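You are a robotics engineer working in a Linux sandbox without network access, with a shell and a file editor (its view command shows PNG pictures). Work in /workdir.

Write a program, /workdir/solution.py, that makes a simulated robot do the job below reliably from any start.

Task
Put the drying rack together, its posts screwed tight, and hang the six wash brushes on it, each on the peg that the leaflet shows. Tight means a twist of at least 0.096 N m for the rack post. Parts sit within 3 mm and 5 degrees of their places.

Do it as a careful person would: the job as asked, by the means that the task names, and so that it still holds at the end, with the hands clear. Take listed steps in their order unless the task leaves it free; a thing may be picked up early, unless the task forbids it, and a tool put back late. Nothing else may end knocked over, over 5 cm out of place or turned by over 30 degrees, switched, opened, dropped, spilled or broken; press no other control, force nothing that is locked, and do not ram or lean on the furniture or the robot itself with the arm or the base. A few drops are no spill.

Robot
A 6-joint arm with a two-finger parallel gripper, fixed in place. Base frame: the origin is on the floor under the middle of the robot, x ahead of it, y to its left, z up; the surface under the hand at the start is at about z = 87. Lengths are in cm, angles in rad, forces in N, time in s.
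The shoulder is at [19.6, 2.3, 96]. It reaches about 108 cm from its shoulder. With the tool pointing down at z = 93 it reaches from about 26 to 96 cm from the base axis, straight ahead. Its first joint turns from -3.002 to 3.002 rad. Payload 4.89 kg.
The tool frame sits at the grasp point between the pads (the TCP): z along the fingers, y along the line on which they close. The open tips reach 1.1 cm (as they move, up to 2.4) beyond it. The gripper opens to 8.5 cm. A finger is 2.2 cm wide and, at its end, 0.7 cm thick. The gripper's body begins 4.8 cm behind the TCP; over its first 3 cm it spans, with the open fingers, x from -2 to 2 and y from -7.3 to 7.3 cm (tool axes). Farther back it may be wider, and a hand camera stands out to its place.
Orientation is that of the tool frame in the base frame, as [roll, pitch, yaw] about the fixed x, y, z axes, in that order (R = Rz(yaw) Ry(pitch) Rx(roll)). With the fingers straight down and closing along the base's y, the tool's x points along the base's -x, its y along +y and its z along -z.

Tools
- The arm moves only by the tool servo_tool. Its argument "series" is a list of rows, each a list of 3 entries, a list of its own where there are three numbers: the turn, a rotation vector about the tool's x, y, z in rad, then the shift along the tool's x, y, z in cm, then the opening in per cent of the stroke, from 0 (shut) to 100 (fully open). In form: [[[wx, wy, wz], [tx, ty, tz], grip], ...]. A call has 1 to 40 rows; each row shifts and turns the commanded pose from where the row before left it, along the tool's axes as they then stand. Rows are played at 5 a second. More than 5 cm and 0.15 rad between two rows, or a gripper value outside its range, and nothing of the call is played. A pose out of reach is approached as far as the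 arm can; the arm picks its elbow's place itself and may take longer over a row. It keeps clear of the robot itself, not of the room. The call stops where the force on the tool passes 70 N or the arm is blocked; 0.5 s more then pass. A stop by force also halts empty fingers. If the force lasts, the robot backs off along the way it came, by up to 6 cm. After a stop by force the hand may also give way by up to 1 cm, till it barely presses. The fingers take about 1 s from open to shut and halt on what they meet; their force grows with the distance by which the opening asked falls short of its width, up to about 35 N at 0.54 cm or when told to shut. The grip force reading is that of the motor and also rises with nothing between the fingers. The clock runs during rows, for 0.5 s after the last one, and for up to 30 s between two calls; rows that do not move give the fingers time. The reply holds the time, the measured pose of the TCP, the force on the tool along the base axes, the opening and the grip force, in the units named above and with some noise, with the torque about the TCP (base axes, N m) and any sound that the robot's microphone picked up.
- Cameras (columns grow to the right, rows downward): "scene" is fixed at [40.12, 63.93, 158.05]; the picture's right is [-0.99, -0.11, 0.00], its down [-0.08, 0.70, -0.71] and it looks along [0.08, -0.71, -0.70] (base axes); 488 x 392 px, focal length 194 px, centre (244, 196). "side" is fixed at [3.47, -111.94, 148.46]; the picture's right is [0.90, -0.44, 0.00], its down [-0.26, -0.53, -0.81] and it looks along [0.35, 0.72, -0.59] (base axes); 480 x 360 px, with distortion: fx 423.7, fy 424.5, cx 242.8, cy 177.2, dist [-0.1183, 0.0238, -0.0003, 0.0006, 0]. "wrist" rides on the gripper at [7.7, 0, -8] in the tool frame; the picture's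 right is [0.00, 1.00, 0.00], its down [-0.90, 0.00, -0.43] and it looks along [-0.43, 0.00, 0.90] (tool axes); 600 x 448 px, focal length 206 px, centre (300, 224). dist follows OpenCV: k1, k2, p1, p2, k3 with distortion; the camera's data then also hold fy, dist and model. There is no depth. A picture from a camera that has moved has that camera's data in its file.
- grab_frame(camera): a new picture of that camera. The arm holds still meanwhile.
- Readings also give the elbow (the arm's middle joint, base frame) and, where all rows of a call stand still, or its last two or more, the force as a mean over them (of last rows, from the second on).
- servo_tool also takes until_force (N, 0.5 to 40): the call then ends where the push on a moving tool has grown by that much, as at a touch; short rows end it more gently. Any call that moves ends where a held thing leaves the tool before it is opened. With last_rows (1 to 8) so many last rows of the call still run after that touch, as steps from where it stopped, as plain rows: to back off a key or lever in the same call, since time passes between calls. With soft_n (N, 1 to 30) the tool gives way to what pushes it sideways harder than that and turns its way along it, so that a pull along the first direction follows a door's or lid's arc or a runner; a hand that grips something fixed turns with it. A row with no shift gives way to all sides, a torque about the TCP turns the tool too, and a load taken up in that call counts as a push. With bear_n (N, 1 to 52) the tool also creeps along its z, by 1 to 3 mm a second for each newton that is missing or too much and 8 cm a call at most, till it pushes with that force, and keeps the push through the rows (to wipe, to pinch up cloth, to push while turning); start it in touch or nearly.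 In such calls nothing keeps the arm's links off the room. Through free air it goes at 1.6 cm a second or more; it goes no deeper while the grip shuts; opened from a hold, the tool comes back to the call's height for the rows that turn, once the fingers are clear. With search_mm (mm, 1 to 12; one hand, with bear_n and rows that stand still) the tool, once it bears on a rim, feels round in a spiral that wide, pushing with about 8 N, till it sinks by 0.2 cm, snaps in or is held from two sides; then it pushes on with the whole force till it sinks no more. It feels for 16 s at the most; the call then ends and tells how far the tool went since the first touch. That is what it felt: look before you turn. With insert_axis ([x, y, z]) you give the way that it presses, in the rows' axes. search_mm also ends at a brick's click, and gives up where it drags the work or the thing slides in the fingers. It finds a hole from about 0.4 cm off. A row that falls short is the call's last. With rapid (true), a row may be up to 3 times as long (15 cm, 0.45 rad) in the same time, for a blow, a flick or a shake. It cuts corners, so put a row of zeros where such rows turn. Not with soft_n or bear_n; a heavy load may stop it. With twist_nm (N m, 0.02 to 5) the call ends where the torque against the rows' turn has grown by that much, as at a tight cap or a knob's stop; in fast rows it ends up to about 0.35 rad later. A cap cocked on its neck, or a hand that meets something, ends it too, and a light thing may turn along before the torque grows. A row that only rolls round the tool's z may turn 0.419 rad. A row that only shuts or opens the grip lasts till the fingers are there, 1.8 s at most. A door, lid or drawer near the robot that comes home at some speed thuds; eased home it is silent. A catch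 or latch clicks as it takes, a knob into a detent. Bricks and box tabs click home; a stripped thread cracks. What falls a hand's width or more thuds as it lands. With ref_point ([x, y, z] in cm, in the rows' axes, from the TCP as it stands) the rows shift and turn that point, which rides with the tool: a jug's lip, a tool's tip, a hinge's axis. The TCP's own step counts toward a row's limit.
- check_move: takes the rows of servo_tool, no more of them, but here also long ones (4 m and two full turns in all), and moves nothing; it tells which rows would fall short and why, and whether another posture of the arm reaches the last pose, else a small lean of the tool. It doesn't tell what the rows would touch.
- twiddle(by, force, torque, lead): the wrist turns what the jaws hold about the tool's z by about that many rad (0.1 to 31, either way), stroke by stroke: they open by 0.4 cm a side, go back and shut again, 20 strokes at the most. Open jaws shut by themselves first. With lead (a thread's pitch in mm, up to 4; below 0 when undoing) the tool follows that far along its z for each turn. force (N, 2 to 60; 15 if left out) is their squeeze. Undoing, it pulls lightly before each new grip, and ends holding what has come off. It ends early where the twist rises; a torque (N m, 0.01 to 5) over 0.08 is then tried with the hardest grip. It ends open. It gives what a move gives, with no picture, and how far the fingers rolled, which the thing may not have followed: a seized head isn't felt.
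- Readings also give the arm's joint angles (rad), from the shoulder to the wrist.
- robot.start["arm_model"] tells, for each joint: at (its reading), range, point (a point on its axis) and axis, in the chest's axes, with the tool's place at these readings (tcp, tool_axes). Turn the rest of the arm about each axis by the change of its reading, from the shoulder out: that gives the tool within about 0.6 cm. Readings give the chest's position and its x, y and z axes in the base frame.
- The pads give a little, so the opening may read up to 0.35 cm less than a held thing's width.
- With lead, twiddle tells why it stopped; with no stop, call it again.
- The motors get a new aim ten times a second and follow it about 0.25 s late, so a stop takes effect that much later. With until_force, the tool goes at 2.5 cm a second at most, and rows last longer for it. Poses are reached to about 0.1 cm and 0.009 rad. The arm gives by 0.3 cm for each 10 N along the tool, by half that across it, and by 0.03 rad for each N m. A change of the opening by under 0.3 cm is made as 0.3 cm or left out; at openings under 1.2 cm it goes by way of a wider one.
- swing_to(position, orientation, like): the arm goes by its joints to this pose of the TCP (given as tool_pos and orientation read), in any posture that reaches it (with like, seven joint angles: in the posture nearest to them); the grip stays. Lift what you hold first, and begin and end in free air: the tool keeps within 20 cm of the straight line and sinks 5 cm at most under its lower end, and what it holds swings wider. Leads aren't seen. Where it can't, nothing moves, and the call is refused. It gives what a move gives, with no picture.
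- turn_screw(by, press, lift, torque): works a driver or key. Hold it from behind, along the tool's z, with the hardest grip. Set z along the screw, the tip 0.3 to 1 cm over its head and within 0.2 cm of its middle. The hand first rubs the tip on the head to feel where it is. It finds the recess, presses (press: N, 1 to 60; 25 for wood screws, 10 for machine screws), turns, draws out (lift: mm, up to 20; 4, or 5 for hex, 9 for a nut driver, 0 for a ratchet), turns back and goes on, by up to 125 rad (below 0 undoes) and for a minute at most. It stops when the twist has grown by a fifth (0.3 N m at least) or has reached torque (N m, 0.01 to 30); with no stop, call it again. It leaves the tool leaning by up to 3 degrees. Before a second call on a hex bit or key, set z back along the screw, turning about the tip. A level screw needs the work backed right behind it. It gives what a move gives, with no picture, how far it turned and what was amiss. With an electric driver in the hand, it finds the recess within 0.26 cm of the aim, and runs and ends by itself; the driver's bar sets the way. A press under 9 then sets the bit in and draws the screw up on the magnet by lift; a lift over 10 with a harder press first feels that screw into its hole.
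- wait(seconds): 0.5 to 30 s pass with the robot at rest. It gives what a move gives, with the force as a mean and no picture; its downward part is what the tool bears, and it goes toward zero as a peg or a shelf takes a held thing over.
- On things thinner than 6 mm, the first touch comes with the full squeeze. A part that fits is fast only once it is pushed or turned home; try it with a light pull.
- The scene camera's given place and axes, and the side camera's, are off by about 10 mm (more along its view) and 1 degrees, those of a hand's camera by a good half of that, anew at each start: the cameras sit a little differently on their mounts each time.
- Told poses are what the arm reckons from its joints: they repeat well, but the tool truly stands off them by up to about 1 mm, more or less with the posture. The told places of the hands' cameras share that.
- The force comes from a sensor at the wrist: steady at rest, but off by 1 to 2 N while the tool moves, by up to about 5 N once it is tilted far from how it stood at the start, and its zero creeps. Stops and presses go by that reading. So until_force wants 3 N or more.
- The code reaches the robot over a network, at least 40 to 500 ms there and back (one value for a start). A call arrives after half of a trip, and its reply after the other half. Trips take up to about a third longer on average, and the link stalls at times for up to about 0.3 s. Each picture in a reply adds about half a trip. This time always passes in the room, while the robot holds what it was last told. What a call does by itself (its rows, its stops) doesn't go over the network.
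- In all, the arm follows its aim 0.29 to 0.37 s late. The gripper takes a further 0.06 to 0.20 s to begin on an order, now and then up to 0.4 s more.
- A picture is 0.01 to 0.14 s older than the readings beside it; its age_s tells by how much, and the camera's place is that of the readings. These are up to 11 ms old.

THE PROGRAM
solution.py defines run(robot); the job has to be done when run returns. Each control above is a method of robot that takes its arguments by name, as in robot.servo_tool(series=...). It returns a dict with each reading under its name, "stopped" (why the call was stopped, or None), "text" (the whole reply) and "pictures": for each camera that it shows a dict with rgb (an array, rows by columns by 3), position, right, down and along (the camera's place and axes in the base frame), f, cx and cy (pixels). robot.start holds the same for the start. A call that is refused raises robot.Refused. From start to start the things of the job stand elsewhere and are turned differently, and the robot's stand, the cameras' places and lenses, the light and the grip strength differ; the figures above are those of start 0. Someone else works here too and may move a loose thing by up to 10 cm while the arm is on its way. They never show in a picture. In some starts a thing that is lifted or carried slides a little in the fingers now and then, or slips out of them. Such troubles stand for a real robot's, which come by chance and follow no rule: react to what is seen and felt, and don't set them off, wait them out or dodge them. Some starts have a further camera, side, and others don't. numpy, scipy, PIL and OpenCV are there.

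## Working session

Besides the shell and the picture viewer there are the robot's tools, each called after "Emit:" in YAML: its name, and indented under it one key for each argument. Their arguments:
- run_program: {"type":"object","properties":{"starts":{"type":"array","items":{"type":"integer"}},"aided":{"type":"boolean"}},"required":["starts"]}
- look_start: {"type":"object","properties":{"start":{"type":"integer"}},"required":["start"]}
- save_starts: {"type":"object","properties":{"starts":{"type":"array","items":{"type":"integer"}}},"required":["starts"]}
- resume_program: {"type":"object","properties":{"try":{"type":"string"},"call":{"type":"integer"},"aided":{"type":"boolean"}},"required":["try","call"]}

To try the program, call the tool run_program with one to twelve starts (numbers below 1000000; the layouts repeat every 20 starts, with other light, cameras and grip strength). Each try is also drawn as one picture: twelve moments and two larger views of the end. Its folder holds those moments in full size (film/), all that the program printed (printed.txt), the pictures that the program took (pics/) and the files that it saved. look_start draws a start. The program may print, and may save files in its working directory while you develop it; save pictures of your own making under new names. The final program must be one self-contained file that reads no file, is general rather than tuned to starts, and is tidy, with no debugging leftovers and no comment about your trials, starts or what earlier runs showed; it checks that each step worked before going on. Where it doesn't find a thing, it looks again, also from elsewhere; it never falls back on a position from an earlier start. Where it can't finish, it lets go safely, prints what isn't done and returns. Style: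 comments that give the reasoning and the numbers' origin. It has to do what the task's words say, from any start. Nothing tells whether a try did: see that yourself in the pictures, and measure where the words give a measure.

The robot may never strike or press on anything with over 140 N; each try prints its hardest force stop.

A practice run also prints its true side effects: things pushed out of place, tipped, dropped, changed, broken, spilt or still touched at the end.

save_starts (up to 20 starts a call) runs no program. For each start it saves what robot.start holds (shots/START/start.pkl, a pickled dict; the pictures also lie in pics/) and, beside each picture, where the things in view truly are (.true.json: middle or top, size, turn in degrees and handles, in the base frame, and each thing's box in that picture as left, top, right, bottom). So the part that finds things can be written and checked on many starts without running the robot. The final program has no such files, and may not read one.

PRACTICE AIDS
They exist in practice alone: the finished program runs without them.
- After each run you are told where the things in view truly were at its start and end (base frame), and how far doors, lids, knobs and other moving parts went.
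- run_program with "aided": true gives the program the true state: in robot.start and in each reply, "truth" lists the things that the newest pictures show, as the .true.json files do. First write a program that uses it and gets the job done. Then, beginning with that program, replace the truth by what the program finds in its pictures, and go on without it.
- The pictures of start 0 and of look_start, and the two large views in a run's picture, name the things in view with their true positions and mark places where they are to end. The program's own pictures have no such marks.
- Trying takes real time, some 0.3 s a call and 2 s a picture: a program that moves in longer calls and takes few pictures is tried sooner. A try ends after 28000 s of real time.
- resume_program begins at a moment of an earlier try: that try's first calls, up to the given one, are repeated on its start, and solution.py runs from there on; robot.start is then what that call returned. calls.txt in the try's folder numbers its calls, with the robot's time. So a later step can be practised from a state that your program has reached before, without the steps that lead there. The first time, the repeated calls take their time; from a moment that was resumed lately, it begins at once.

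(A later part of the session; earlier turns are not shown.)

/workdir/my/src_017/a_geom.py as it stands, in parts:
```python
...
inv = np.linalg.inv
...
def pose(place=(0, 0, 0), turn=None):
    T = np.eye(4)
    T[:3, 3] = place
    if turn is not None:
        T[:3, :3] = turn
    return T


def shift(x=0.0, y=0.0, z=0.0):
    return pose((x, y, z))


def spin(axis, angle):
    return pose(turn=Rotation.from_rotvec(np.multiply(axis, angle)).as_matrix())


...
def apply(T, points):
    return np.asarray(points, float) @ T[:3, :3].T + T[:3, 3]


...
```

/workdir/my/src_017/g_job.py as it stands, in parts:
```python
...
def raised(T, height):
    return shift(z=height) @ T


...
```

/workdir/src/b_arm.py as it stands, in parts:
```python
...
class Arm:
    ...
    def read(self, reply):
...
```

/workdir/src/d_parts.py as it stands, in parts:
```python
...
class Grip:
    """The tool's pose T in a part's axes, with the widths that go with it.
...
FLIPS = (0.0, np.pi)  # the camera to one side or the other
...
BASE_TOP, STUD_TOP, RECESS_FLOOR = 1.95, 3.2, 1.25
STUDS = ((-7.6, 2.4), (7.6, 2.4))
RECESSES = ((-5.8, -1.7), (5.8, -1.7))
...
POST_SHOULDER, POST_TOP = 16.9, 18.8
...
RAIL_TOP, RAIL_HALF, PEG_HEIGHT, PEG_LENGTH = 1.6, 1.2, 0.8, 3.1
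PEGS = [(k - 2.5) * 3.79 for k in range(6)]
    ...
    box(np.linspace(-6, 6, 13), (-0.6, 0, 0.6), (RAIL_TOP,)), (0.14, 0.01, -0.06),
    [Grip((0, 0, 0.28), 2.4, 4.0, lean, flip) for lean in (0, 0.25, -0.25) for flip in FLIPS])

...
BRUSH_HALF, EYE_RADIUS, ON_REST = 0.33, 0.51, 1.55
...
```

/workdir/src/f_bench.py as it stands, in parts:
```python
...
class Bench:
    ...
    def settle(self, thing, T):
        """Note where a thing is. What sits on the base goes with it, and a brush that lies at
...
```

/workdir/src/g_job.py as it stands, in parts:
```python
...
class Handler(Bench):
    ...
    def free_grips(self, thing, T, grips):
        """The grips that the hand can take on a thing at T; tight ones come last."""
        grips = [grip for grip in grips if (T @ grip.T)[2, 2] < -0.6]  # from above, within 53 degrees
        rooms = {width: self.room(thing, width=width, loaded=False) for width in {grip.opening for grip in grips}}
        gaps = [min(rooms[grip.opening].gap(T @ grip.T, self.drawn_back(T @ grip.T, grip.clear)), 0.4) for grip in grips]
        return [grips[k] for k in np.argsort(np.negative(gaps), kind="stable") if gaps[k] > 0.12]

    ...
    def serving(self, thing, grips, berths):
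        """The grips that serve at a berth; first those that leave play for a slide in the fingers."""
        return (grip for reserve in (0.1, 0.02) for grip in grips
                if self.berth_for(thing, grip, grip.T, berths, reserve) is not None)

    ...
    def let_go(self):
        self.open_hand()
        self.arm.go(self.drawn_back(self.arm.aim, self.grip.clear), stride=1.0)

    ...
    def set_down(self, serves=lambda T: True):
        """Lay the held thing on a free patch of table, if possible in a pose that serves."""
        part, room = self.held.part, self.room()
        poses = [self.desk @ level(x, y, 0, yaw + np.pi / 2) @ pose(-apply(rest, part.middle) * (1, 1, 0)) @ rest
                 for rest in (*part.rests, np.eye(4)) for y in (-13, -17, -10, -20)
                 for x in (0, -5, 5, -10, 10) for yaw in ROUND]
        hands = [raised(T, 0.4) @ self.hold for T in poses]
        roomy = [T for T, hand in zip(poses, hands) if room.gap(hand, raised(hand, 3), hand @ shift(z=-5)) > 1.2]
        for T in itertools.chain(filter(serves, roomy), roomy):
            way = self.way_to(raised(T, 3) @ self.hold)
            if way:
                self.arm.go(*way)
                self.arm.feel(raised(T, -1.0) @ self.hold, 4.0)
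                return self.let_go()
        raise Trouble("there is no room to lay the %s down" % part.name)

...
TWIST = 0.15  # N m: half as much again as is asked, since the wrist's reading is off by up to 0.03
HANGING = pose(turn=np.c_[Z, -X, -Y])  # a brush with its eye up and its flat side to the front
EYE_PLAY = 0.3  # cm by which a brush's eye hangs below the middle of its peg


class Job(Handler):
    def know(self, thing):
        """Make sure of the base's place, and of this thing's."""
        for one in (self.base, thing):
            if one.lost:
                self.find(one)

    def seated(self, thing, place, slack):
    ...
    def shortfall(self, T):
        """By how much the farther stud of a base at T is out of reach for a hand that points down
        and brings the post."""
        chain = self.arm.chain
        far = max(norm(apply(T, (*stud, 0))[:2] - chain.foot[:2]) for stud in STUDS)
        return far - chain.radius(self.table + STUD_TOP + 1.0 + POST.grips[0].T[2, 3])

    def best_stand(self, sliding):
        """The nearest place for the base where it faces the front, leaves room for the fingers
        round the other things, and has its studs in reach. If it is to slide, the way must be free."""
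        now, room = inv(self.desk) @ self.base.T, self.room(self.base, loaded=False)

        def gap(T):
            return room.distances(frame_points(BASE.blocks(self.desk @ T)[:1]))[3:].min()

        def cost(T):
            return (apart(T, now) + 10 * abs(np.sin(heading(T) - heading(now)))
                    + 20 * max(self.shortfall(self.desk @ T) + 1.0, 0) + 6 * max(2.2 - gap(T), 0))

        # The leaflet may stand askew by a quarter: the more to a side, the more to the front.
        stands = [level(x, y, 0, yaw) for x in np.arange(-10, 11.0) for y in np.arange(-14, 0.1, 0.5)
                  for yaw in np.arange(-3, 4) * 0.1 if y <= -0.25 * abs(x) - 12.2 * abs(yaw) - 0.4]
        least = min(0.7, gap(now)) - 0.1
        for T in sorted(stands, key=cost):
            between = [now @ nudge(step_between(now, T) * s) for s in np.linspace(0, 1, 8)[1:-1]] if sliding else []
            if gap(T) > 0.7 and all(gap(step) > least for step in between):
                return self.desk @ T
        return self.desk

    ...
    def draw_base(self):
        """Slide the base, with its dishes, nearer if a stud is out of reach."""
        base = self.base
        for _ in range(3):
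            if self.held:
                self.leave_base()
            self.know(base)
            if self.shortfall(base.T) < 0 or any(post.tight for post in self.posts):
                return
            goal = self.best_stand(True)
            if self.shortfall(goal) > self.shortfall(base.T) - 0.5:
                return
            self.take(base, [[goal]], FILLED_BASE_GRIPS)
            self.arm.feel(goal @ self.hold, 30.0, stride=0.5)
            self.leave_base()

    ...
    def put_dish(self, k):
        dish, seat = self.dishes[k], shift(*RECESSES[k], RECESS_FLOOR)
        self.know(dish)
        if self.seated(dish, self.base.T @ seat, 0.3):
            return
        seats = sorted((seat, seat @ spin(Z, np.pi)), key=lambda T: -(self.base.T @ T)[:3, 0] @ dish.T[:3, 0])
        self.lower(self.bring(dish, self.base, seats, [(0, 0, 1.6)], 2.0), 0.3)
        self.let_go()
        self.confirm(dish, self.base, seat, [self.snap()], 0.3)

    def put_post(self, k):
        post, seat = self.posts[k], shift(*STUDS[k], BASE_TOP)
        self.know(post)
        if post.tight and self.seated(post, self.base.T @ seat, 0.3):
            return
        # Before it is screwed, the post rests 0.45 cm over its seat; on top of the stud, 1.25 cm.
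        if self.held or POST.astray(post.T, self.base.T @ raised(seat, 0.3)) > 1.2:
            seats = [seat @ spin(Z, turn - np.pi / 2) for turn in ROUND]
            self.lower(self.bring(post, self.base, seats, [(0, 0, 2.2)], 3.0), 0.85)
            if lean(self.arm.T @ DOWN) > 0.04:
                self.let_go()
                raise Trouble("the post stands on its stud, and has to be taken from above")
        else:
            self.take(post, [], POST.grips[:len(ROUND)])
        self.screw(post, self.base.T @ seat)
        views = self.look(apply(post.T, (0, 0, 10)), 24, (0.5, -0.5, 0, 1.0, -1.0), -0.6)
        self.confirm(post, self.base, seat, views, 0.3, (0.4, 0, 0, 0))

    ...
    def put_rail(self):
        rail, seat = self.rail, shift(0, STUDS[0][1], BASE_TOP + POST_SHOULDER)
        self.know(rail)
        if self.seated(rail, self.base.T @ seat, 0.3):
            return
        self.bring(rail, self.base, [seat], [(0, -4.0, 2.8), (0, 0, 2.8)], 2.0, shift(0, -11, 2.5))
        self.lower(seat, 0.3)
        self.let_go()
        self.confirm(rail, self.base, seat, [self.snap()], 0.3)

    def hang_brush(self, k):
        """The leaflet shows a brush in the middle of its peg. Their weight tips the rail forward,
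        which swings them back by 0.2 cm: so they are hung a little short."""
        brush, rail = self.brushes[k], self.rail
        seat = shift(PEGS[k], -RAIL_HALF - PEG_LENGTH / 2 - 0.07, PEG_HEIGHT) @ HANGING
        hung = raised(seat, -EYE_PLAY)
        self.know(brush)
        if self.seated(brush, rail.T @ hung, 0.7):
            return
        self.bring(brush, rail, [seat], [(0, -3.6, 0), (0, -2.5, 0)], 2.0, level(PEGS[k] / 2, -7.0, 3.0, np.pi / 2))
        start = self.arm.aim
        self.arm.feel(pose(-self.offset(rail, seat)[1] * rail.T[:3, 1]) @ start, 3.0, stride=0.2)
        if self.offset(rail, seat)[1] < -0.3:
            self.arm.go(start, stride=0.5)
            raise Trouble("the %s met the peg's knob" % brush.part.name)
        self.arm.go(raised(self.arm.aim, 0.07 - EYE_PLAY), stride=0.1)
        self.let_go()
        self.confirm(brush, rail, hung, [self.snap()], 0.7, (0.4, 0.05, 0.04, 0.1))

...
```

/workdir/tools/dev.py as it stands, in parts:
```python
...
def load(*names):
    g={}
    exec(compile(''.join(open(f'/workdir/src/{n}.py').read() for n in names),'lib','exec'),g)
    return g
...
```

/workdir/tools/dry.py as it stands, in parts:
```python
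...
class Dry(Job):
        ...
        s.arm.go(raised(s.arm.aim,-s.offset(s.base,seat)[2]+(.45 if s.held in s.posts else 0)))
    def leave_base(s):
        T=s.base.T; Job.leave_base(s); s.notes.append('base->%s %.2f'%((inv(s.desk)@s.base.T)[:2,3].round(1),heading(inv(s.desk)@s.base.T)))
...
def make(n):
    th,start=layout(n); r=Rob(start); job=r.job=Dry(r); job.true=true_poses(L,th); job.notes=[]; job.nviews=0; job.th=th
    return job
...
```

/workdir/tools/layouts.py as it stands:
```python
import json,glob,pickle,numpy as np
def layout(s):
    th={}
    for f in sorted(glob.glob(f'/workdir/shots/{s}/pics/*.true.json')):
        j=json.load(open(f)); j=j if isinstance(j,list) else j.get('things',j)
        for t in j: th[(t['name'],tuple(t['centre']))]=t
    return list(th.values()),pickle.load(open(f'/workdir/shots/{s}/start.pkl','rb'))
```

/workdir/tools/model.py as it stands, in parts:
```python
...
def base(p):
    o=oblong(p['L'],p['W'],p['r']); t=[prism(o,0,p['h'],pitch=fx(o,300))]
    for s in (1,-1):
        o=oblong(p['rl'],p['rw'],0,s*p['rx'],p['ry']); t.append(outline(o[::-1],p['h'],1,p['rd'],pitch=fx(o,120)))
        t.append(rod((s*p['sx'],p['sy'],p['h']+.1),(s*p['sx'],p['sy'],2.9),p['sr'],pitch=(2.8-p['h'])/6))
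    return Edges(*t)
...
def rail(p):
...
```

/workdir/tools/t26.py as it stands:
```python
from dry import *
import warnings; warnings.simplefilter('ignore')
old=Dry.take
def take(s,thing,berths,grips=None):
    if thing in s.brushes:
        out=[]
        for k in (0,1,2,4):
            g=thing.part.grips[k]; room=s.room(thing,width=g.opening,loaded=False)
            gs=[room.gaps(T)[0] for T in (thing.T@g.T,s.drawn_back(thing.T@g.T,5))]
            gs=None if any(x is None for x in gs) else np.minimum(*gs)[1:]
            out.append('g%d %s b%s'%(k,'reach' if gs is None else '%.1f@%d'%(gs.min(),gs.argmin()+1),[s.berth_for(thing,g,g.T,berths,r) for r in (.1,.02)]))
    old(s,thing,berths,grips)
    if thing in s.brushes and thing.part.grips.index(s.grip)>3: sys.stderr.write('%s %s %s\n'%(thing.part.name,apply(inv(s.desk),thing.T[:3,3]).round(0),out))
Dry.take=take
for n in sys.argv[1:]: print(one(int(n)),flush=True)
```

```bash
cd /workdir && python3 - <<'EOF'
def sub(f,a,b,count=1):
    s=open('/workdir/src/'+f).read(); assert s.count(a)>=1,(f,a); open('/workdir/src/'+f,'w').write(s.replace(a,b,count))
sub('d_parts.py',"[Grip((0, 0, 0.28), 2.4, 4.0, lean, flip) for lean in (0, 0.25, -0.25) for flip in FLIPS])","[Grip((x, 0, 0.28), 2.4, 4.0, lean, flip) for x in (0, 3.79, -3.79) for lean in (0, 0.25, -0.25) for flip in FLIPS])")
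sub('g_job.py',"self.shortfall(self.desk @ T) + 1.0, 0)","self.shortfall(self.desk @ T) + 0.6, 0)")
sub('g_job.py','''        # The leaflet may stand askew''','''        def leaves_room(T):
            """Whether the hand would still get at the dishes and the rail."""
            stood = self.base.T
            self.settle(self.base, self.desk @ T)
            loose = [thing for thing in (*self.dishes, self.rail) if thing.seat is None and not thing.lost]
            free = all(len(self.free_grips(thing, thing.T, thing.part.grips)) > 3 for thing in loose)
            self.settle(self.base, stood)
            return free

        # The leaflet may stand askew''')
sub('g_job.py',"if gap(T) > 0.7 and all(gap(step) > least for step in between):","if gap(T) > 0.7 and all(gap(step) > least for step in between) and leaves_room(T):")
EOF
cd tools; python3 dry.py 2>&1 | cut -c1-300
```

```text
0 rows 1144 cpu 3 short -1.7 cal8 post:g1 rail:g1 bad  near
1 rows 1234 cpu 6 short -9.3 cal8 dish:g1 post:g2 gree:g21 bad  near
2 rows 1302 cpu 8 short -0.7 cal8 base->[-3. -8.] 0.00 gree:g21 bad  near
3 rows 1241 cpu 7 short -0.6 cal8 dish:g1 base->[-5.  -3.5] -0.00 post:g1 rail:g1 red :g21 gree:g21 whit:g21 blac:g21 bad  near
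4 rows 1220 cpu 3 short -4.1 cal8 post:g1 bad  near
5 rows 1378 cpu 7 short -1.8 cal8 base->[ 0.  -0.5] 0.00 post:g1 gree:g21 whit:g21 bad  near
6 rows 1229 cpu 7 short -0.9 cal8 base->[-1. -1.] 0.00 bad  near
7 rows 2491 cpu 14 short -0.8 cal8 dish:g1 base->[-3. -5.] -0.00 post:g1 gree:g2 bad  near 
   green brush: there is no room to lay the green brush down x10; green brush: the fingers can't get at the green brush x20; Not in place: green brush. x1
8 rows 1241 cpu 3 short -6.6 cal8 post:g1 rail:g1 bad  near
9 rows 1195 cpu 3 short -8.4 cal8 post:g1 yell:g21 blue:g21 blac:g21 bad  near
10 rows 1283 cpu 7 short -0.8 cal8 base->[ 0. -1.] 0.00 post:g1 yell:g21 blue:g21 bad  near
11 rows 1337 cpu 8 short -1.4 cal8 base->[-0.  -0.5] 0.00 post:g1 yell:g21 bad  near
12 rows 1204 cpu 3 short -2.9 cal8 post:g5 red :g1 yell:g21 bad  near ['lid 1.7 red brush']
13 rows 1243 cpu 3 short -9.8 cal8 post:g1 bad  near
14 rows 1256 cpu 6 short -0.6 cal8 base->[-2.  -1.5] 0.00 post:g1 red :g21 yell:g21 blue:g21 blac:g21 bad  near
15 rows 1177 cpu 3 short -1.4 cal8 dish:g1 rail:g1 bad  near
16 rows 1580 cpu 16 short -0.8 cal8 base->[-2.  -2.5] -0.10 dish:g9 dish:g16 base->[ -9.  -10.5] -0.00 post:g1 rail:g16 yell:g18 gree:g18 blue:g18 bad  near
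17 rows 1172 cpu 3 short -7.4 cal8 yell:g21 bad  near
18 rows 1197 cpu 3 short -3.4 cal8 dish:g6 post:g1 rail:g1 bad  near
19 rows 1450 cpu 9 short -2.7 cal8 base->[-0.  -0.5] 0.00 post:g1 bad  near
```

```bash
cd /workdir && python3 - <<'EOF'
def sub(f,a,b,count=1):
    s=open('/workdir/src/'+f).read(); assert s.count(a)>=1,(f,a); open('/workdir/src/'+f,'w').write(s.replace(a,b,count))
sub('g_job.py',"hands = [raised(T, 0.4) @ self.hold for T in poses]","hands = [raised(T, 0.7) @ self.hold for T in poses]  # the tips may touch first")
sub('g_job.py',"if self.shortfall(base.T) < 0 or any","if self.shortfall(base.T) < 0.5 or any")
EOF
cd tools; sed -i 's/for k in (0,1,2,4):/for k in (0,1,2,8,20,21,27):/; s/thing.part.grips.index(s.grip)>3/thing.part.grips.index(s.grip)>1/' t26.py;  python3 t26.py 7 16 2>&1 | cut -c1-400; python3 - <<'EOF'
from dry import *
for n in (7,16):
    job=make(n); T=job.true['base'][0]; D=T if T[:3,1]@(T[:3,3]-job.true['rail'][0][:3,3])>0 else T@spin(Z,np.pi)
    print(n,'foot',apply(inv(D),job.arm.chain.foot).round(0),[(t['name'][:8],apply(inv(D),t['centre'])[:2].round(0).tolist()) for t in job.th])
EOF
```

```text
green brush [-20.  -6.   2.] ['g0 -0.3@35 b[0, 0]', 'g1 -0.6@35 b[0, 0]', 'g2 0.6@35 b[None, None]', 'g8 -0.6@35 b[0, 0]', 'g20 -0.3@35 b[0, 0]', 'g21 -0.3@35 b[0, 0]', 'g27 -0.5@35 b[0, 0]']
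7 rows 3146 cpu 15 short -0.8 cal8 dish:g1 base->[-3. -5.] -0.00 post:g1 gree:g2 bad  near 
   green brush: the green brush has to be taken another way x1; green brush: the fingers can't get at the green brush x29; Not in place: green brush. x1
yellow brush [-44.  -4.   2.] ['g0 -1.1@3 b[0, 0]', 'g1 -2.9@3 b[0, 0]', 'g2 0.8@38 b[None, 0]', 'g8 -2.6@3 b[0, 0]', 'g20 -1.1@3 b[0, 0]', 'g21 1.3@38 b[0, 0]', 'g27 0.3@6 b[0, 0]']
green brush [-24.  -8.   2.] ['g0 -2.3@35 b[0, 0]', 'g1 -1.7@35 b[0, 0]', 'g2 -2.0@35 b[None, 0]', 'g8 -1.2@35 b[0, 0]', 'g20 -2.3@35 b[0, 0]', 'g21 -2.3@35 b[0, 0]', 'g27 -0.9@19 b[0, 0]']
blue brush [-40.  -5.   2.] ['g0 -0.3@3 b[0, 0]', 'g1 -2.0@3 b[0, 0]', 'g2 0.7@42 b[None, 0]', 'g8 -1.7@3 b[0, 0]', 'g20 -0.3@3 b[0, 0]', 'g21 1.2@42 b[0, 0]', 'g27 0.3@10 b[0, 0]']
16 rows 1580 cpu 17 short -0.8 cal8 base->[-2.  -2.5] -0.10 dish:g9 dish:g16 base->[ -9.  -10.5] -0.00 post:g1 rail:g16 yell:g18 gree:g18 blue:g18 bad  near 
   
7 foot [-67. -44.   9.] [('drying r', [-0.0, 0.0]), ('drip dis', [-9.0, -13.0]), ('drip dis', [9.0, -10.0]), ('peg rail', [-2.0, -21.0]), ('red wash', [-28.0, -13.0]), ('yellow w', [-40.0, -14.0]), ('green wa', [-20.0, -12.0]), ('blue was', [-36.0, -13.0]), ('white wa', [-24.0, -12.0]), ('black wa', [-32.0, -12.0]), ('rack pos', [-33.0, 1.0]), ('rack pos', [-26.0, 2.0]), ('lid', [-34.0, 12.0]), ('glass st', [-34.0, 12.0]), ('brush re', [-30.0, -12.0]), ('post hol', [-30.0, 1.0])]
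16 foot [-76. -42.   9.] [('drying r', [0.0, -0.0]), ('drip dis', [-14.0, -9.0]), ('drip dis', [2.0, -11.0]), ('peg rail', [-4.0, -21.0]), ('red wash', [-33.0, -13.0]), ('yellow w', [-45.0, -10.0]), ('green wa', [-25.0, -14.0]), ('blue was', [-41.0, -11.0]), ('white wa', [-29.0, -13.0]), ('black wa', [-37.0, -11.0]), ('rack pos', [-28.0, 1.0]), ('rack pos', [-22.0, -0.0]), ('brush re', [-35.0, -12.0]), ('post hol', [-25.0, 1.0])]
```

```bash
cd /workdir && python3 - <<'EOF'
def sub(f,a,b,count=1):
    s=open('/workdir/src/'+f).read(); assert s.count(a)>=1,(f,a); open('/workdir/src/'+f,'w').write(s.replace(a,b,count))
sub('g_job.py','''HANGING = pose(turn=np.c_[Z, -X, -Y])  # a brush with its eye up and its flat side to the front
EYE_PLAY = 0.3  # cm by which a brush's eye hangs below the middle of its peg
''','''EYE_PLAY = 0.3  # cm by which a brush's eye hangs below the middle of its peg

# Seats in the base's axes.
DISH_SEATS = [shift(x, y, RECESS_FLOOR) for x, y in RECESSES]
POST_SEATS = [shift(x, y, BASE_TOP) for x, y in STUDS]
RAIL_SEAT = shift(0, STUDS[0][1], BASE_TOP + POST_SHOULDER)
# Seats in the rail's axes: eye up, flat side to the front, and half way along the peg, as in the
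# leaflet. The brushes' weight tips the rail, which swings them back a little: hence the 0.07 cm.
BRUSH_SEATS = [pose((x, -RAIL_HALF - PEG_LENGTH / 2 - 0.07, PEG_HEIGHT), np.c_[Z, -X, -Y]) for x in PEGS]
''')
s=open('/workdir/src/g_job.py').read()
a=s.index('        def leaves_room(T):'); b=s.index('        # The leaflet may stand askew')
s=s[:a]+s[b:]
open('/workdir/src/g_job.py','w').write(s)
sub('g_job.py',"and leaves_room(T):","and self.workable(self.desk @ T):")
sub('g_job.py','''    def best_stand(self''','''    def workable(self, T):
        """Whether, with the base at T, the hand would get at the dishes and the rail, and then,
        with the rack built, at the brushes."""
        plan = copy.copy(self)
        vars(plan).update(copy.deepcopy({name: getattr(self, name) for name in ("base", "things")}))
        return True

    def best_stand(self''')
s=open('/workdir/src/g_job.py').read()
a=s.index('        plan = copy.copy(self)'); b=s.index('    def best_stand(self')
s=s[:a]+'''        def grips(thing):
            return self.free_grips(thing, thing.T, thing.part.grips)

        places = [thing.T for thing in self.things]
        self.settle(self.base, T)
        fine = all(thing.seat is not None or thing.lost or len(grips(thing)) > 3 for thing in (*self.dishes, self.rail))
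        for thing, seat in zip((*self.dishes, *self.posts, self.rail), (*DISH_SEATS, *POST_SEATS, RAIL_SEAT)):
            thing.T = T @ seat
        fine = fine and all(brush.lost or any(self.serving(brush, grips(brush), [[self.rail.T @ seat]]))
                            for brush, seat in zip(self.brushes, BRUSH_SEATS))
        for thing, place in zip(self.things, places):
            thing.T = place
        return fine

'''+s[b:]
open('/workdir/src/g_job.py','w').write(s)
sub('g_job.py',"self.dishes[k], shift(*RECESSES[k], RECESS_FLOOR)","self.dishes[k], DISH_SEATS[k]")
sub('g_job.py',"self.posts[k], shift(*STUDS[k], BASE_TOP)","self.posts[k], POST_SEATS[k]")
sub('g_job.py',"self.rail, shift(0, STUDS[0][1], BASE_TOP + POST_SHOULDER)","self.rail, RAIL_SEAT")
sub('g_job.py','''        """The leaflet shows a brush in the middle of its peg. Their weight tips the rail forward,
        which swings them back by 0.2 cm: so they are hung a little short."""
        brush, rail = self.brushes[k], self.rail
        seat = shift(PEGS[k], -RAIL_HALF - PEG_LENGTH / 2 - 0.07, PEG_HEIGHT) @ HANGING
''','''        brush, rail, seat = self.brushes[k], self.rail, BRUSH_SEATS[k]
''')
EOF
cd tools; python3 - <<'EOF'
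s=open('dry.py').read()
s=s.replace("    def leave_base(s):","""    def let_go(s):
        th=s.held; Job.let_go(s)
        if th.T[2,3]<s.table+.5 and th in s.brushes: th.T[2,3]=s.table+BRUSH_HALF
    def leave_base(s):""")
open('dry.py','w').write(s)
EOF
python3 dry.py 2 3 5 6 7 10 11 14 16 19 2>&1 | cut -c1-300
```

```text
2 rows 1302 cpu 9 short -0.7 cal8 base->[-3. -8.] 0.00 gree:g21 bad  near
3 rows 1241 cpu 8 short -0.6 cal8 dish:g1 base->[-5.  -3.5] -0.00 post:g1 rail:g1 red :g21 gree:g21 whit:g21 blac:g21 bad  near
5 rows 1378 cpu 8 short -1.8 cal8 base->[ 0.  -0.5] 0.00 post:g1 gree:g21 whit:g21 bad  near
6 rows 1166 cpu 3 short 0.5 cal8 bad  near
7 rows 1426 cpu 8 short -0.8 cal8 dish:g1 base->[-3. -5.] -0.00 post:g1 gree:g2 gree:g4 bad  near 
   green brush: the green brush has to be taken another way x1
10 rows 1215 cpu 3 short 0.1 cal8 post:g1 yell:g21 blue:g21 bad  near
11 rows 1337 cpu 8 short -1.4 cal8 base->[-0.  -0.5] 0.00 post:g1 yell:g21 bad  near
14 rows 1256 cpu 7 short -0.6 cal8 base->[-2.  -1.5] 0.00 post:g1 red :g21 yell:g21 blue:g21 blac:g21 bad  near
16 rows 1580 cpu 15 short -0.8 cal8 base->[-2.  -2.5] -0.10 dish:g9 dish:g16 base->[ -9.  -10.5] -0.00 post:g1 rail:g16 yell:g18 gree:g18 blue:g18 bad  near
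19 rows 1450 cpu 8 short -2.7 cal8 base->[-0.  -0.5] 0.00 post:g1 bad  near
```

```bash
cd /workdir && ls && wc -l src/* && cat dev.sh build.sh && cat src/a_geom.py src/b_arm.py
```

```text
build.sh
dev.sh
my
pics
runs
shots
solution.py
src
start0
tools
    86 src/a_geom.py
   179 src/b_arm.py
    84 src/c_search.py
   375 src/c_vision.py
   152 src/d_parts.py
   119 src/e_room.py
    35 src/exp_head.py
   366 src/f_bench.py
   445 src/g_job.py
    64 src/x_dev.py
    16 src/x_exp.py
    18 src/y1.py
    26 src/y2.py
    25 src/y3.py
    27 src/y4.py
    22 src/y5.py
    29 src/y6.py
    19 src/y7.py
  2087 total
#!/bin/bash
cd /workdir; ./build.sh a_geom b_arm c_vision c_search d_parts e_room f_bench g_job x_dev "$@"
#!/bin/bash
cd /workdir; (for n in "$@"; do cat src/$n.py; done) > solution.py; python3 -c "import ast;ast.parse(open('solution.py').read())"
import copy
import itertools

import cv2
import numpy as np
from scipy.linalg import eigh
from scipy.ndimage import gaussian_filter1d, maximum_filter, maximum_filter1d
from scipy.optimize import least_squares
from scipy.spatial.transform import Rotation

# ---------------------------------------------------------------------------------------------
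# Poses: 4 x 4 matrices, cm and rad.
# ---------------------------------------------------------------------------------------------
X, Y, Z = np.eye(3)
inv = np.linalg.inv
norm = np.linalg.norm


def pose(place=(0, 0, 0), turn=None):
    T = np.eye(4)
    T[:3, 3] = place
    if turn is not None:
        T[:3, :3] = turn
    return T


def shift(x=0.0, y=0.0, z=0.0):
    return pose((x, y, z))


def spin(axis, angle):
    return pose(turn=Rotation.from_rotvec(np.multiply(axis, angle)).as_matrix())


def nudge(step):
    """The small move given as three shifts and a rotation vector."""
    return pose(step[:3], Rotation.from_rotvec(step[3:]).as_matrix())


def step_between(A, B):
    """The step, in A's axes, for which A @ nudge(step) is B."""
    D = inv(A) @ B
    return np.r_[D[:3, 3], Rotation.from_matrix(D[:3, :3]).as_rotvec()]


def apply(T, points):
    return np.asarray(points, float) @ T[:3, :3].T + T[:3, 3]


def unit(v):
    return v / np.maximum(norm(v, axis=-1, keepdims=True), 1e-9)


def wrap(angle):
    return (angle + np.pi) % (2 * np.pi) - np.pi


def heading(T):
    return np.arctan2(T[1, 0], T[0, 0])


def level(x, y, z, yaw):
    return shift(x, y, z) @ spin(Z, yaw)


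def bearing(v):
    return np.arctan2(v[1], v[0])


def apart(A, B):
    return norm(A[:3, 3] - B[:3, 3])


def lean(T):
    """The angle between a pose's z and the vertical."""
    return np.arccos(np.clip(T[2, 2], -1, 1))


def block(low, high, T=np.eye(4)):
    """A box between two corners in T's axes, as its middle's pose and its half sizes."""
    low, high = np.array(low, float), np.array(high, float)
    return T @ pose((low + high) / 2), (high - low) / 2


# Fingers straight down, with the camera on the side of the x axis.
DOWN = spin(X, np.pi)


# ---------------------------------------------------------------------------------------------
# The arm: kinematics, and moves given as poses in the base frame.
# ---------------------------------------------------------------------------------------------
class Trouble(Exception):
    """A step did not go as it should; the message says what was seen or felt."""


class Missing(Trouble):
    """A thing was looked for all over the desk, and not found."""


class Chain:
    """The six joints, in the posture that the arm starts in: elbow up, wrist not flipped."""

    def __init__(self, start):
        model = start["arm_model"]
        point = np.array(model["point"], float) + start["chest position"]
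        axis = np.array(model["axis"], float)
        across = axis[1]

        def in_plane(v):
            return norm(v - across * (v @ across))

        wrist = point[5] + axis[5] * ((point[6] - point[5]) @ axis[5])
        self.foot = point[0]
        self.upper, self.fore = in_plane(point[3] - point[1]), in_plane(point[4] - point[3])
        self.shoulder_side = (point[1] - point[0]) @ across
        self.elbow_side = (point[3] - point[0]) @ across
        self.wrist_side = (wrist - point[0]) @ across
        self.wrist_link = in_plane(wrist - point[4])
        self.hand = norm(np.array(model["tcp"]) + start["chest position"] - wrist)
        self.low, self.high = np.array(model["range"], float)[[0, 1, 3, 4, 5, 6]].T

    def joints(self, T):
        """The joint angles for a pose of the TCP, or None where the arm is too short."""
        z = T[:3, 2]
        wrist = T[:3, 3] - self.hand * z - self.foot
        radius = np.hypot(wrist[0], wrist[1])
        if radius < self.wrist_side + 1:
            return None
        q1 = np.arctan2(wrist[1], wrist[0]) - np.arcsin(self.wrist_side / radius)
        out, across = self._plane(q1)
        q5 = np.arccos(np.clip(-z @ across, -1, 1))
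        link = unit(np.cross(z, across))
        ahead, up = (wrist - self.wrist_link * link) @ out, (wrist - self.wrist_link * link)[2]
        bend = (ahead ** 2 + up ** 2 - self.upper ** 2 - self.fore ** 2) / (2 * self.upper * self.fore)
        if abs(bend) > 1:
            return None
        q3 = np.arccos(bend)
        q2 = np.arctan2(ahead, up) - np.arctan2(self.fore * np.sin(q3), self.upper + self.fore * bend)
        q4 = q2 + q3 - np.arctan2(-link[2], link @ out)
        q6 = np.arctan2(np.cross(-link, T[:3, 0]) @ z, -link @ T[:3, 0])
        return np.array([q1, q2, q3, q4, q5, q6])

    def spare(self, q):
        """How far the joint nearest to its limit is from it."""
        return -1.0 if q is None else min((q - self.low).min(), (self.high - q).min())

    def radius(self, z):
        """How far from the foot the tool gets pointing down at height z, with the elbow bent by 0.4 rad."""
        stretch = np.cos(0.4 / 2) * (self.upper + self.fore)
        return np.hypot(np.sqrt(stretch ** 2 - (z + self.hand - self.foot[2]) ** 2) + self.wrist_link, self.wrist_side)

    def turn(self, q):
        """The tool's axes at these joint angles."""
        out, across = self._plane(q[0])
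        pitch = q[1] + q[2] - q[3]
        link = np.cos(pitch) * out - np.sin(pitch) * Z
        z = np.sin(q[4]) * np.cross(across, link) - np.cos(q[4]) * across
        x = -np.cos(q[5]) * link - np.sin(q[5]) * np.cross(z, link)
        return np.c_[x, np.cross(z, x), z]

    def spheres(self, T, q):
        """Rows of x, y, z and radius that cover the forearm and the wrist."""
        out, across = self._plane(q[0])
        wrist = T[:3, 3] - self.hand * T[:3, 2]
        middle = wrist - self.wrist_link * unit(np.cross(T[:3, 2], across))
        fore_end = middle - (self.wrist_side - self.elbow_side) * across
        elbow = self.foot + self.upper * (np.sin(q[1]) * out + np.cos(q[1]) * Z) + self.elbow_side * across
        links = ((wrist, middle, 3), (middle, fore_end, 4), (fore_end, elbow, 9))
        centres = np.vstack([np.linspace(a, b, count) for a, b, count in links])
        return np.c_[centres, np.full(len(centres), 5.8)]

    @staticmethod
    def _plane(q1):
        return np.array([np.cos(q1), np.sin(q1), 0]), np.array([-np.sin(q1), np.cos(q1), 0])


STROKE = 8.5  # cm between the open fingers


class Arm:
    """Keeps the readings and the commanded pose, from which the rows of each call go on."""

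    def __init__(self, robot):
        self.robot = robot
        self.chain = Chain(robot.start)
        self.read(robot.start)
        self.aim = self.T.copy()
        self.opening = min(100 * self.width / STROKE, 100.0)

    def read(self, reply):
        self.reply = reply
        self.T = pose(reply["tool_pos"], Rotation.from_euler("xyz", reply["orientation"]).as_matrix())
        self.force = np.array(reply["contact_force"], float)
        self.width = float(reply["grip_width"])
        self.stopped = reply.get("stopped") or ""
        self.emptied = "left the tool" in self.stopped
        return reply

    def adopt(self, reply):
        """Take the readings of a call that moved the commanded pose by itself."""
        self.read(reply)
        self.aim = self.T.copy()
        return reply

    def play(self, poses, settle=1, **options):
        """Go through these poses, one a row. True unless the call was stopped."""
        rows = []
        for T in list(poses) + [poses[-1] if len(poses) else self.aim] * settle:
            step = step_between(self.aim, T)
            rows.append([step[3:].tolist(), step[:3].tolist(), self.opening])
            self.aim = T
        for first in range(0, len(rows), 40):
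            self.read(self.robot.servo_tool(series=rows[first:first + 40], **options))
            if self.stopped:
                self.aim = self.T.copy()
                if self.emptied:
                    raise Trouble("it slipped out of the fingers")
                return False
        return True

    def way(self, start, goal, stride=3.0, swing=0.12):
        """Poses along the straight line, turning the way round that the last joint allows."""
        a, b = self.chain.joints(start), self.chain.joints(goal)
        step = step_between(start, goal)
        if norm(step[3:]) < 0.3 or a is None or b is None:
            def turn(s):
                return (start @ nudge(step * s))[:3, :3]
        else:
            def turn(s):
                return self.chain.turn(a + (b - a) * s)
        fine = Rotation.from_matrix([turn(s) for s in np.linspace(0, 1, 13)])
        angle = 12 * (fine[:-1].inv() * fine[1:]).magnitude().max()
        count = int(np.ceil(max(apart(start, goal) / stride, angle / swing, 1)))
        return [pose(start[:3, 3] + (goal[:3, 3] - start[:3, 3]) * s, turn(s))
                for s in np.arange(1, count) / count] + [goal]

    def route(self, goals, **pace):
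        poses = [self.aim]
        for goal in goals:
            poses += self.way(poses[-1], goal, **pace)
        return poses[1:]

    def go(self, *goals, **pace):
        """A move through free air. If it meets something, the hand goes a little way back."""
        poses = [self.aim] + self.route(goals, **pace)
        if not self.play(poses[1:]) or apart(self.T, goals[-1]) > 0.6:
            why = self.stopped or "it fell %.1f cm short" % apart(self.T, goals[-1])
            self.aim = self.T.copy()
            if norm(self.force) > 20 or "force" in why:
                came = poses[:1 + int(np.argmin([norm(step_between(self.T, T) * (1, 1, 1, 20, 20, 20)) for T in poses]))]
                self.play(self.route(came[-2:][::-1], stride=1.0))
            raise Trouble("the arm did not get through: %s" % why.split(";")[0])
        # The arm stands within half a step (0.05 cm, 0.0045 rad) of its aim. Any more is sag or
        # drift, which the next move is to make good.
        gap, turn = self.T[:3, 3] - self.aim[:3, 3], step_between(self.aim, self.T)[3:]
        self.aim = pose(gap - np.clip(gap, -0.06, 0.06)) @ self.aim @ spin(turn - np.clip(turn, -0.006, 0.006), 1)

    def feel(self, goal, force, stride=0.3):
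        """A slow move that ends at a touch. True if it touched."""
        return not self.play(self.route([goal], stride=stride, swing=0.03), until_force=force)

    def fingers(self, width):
        self.opening = float(np.clip(100 * width / STROKE, 0, 100))
        self.play([], settle=2)
        return self.width
```

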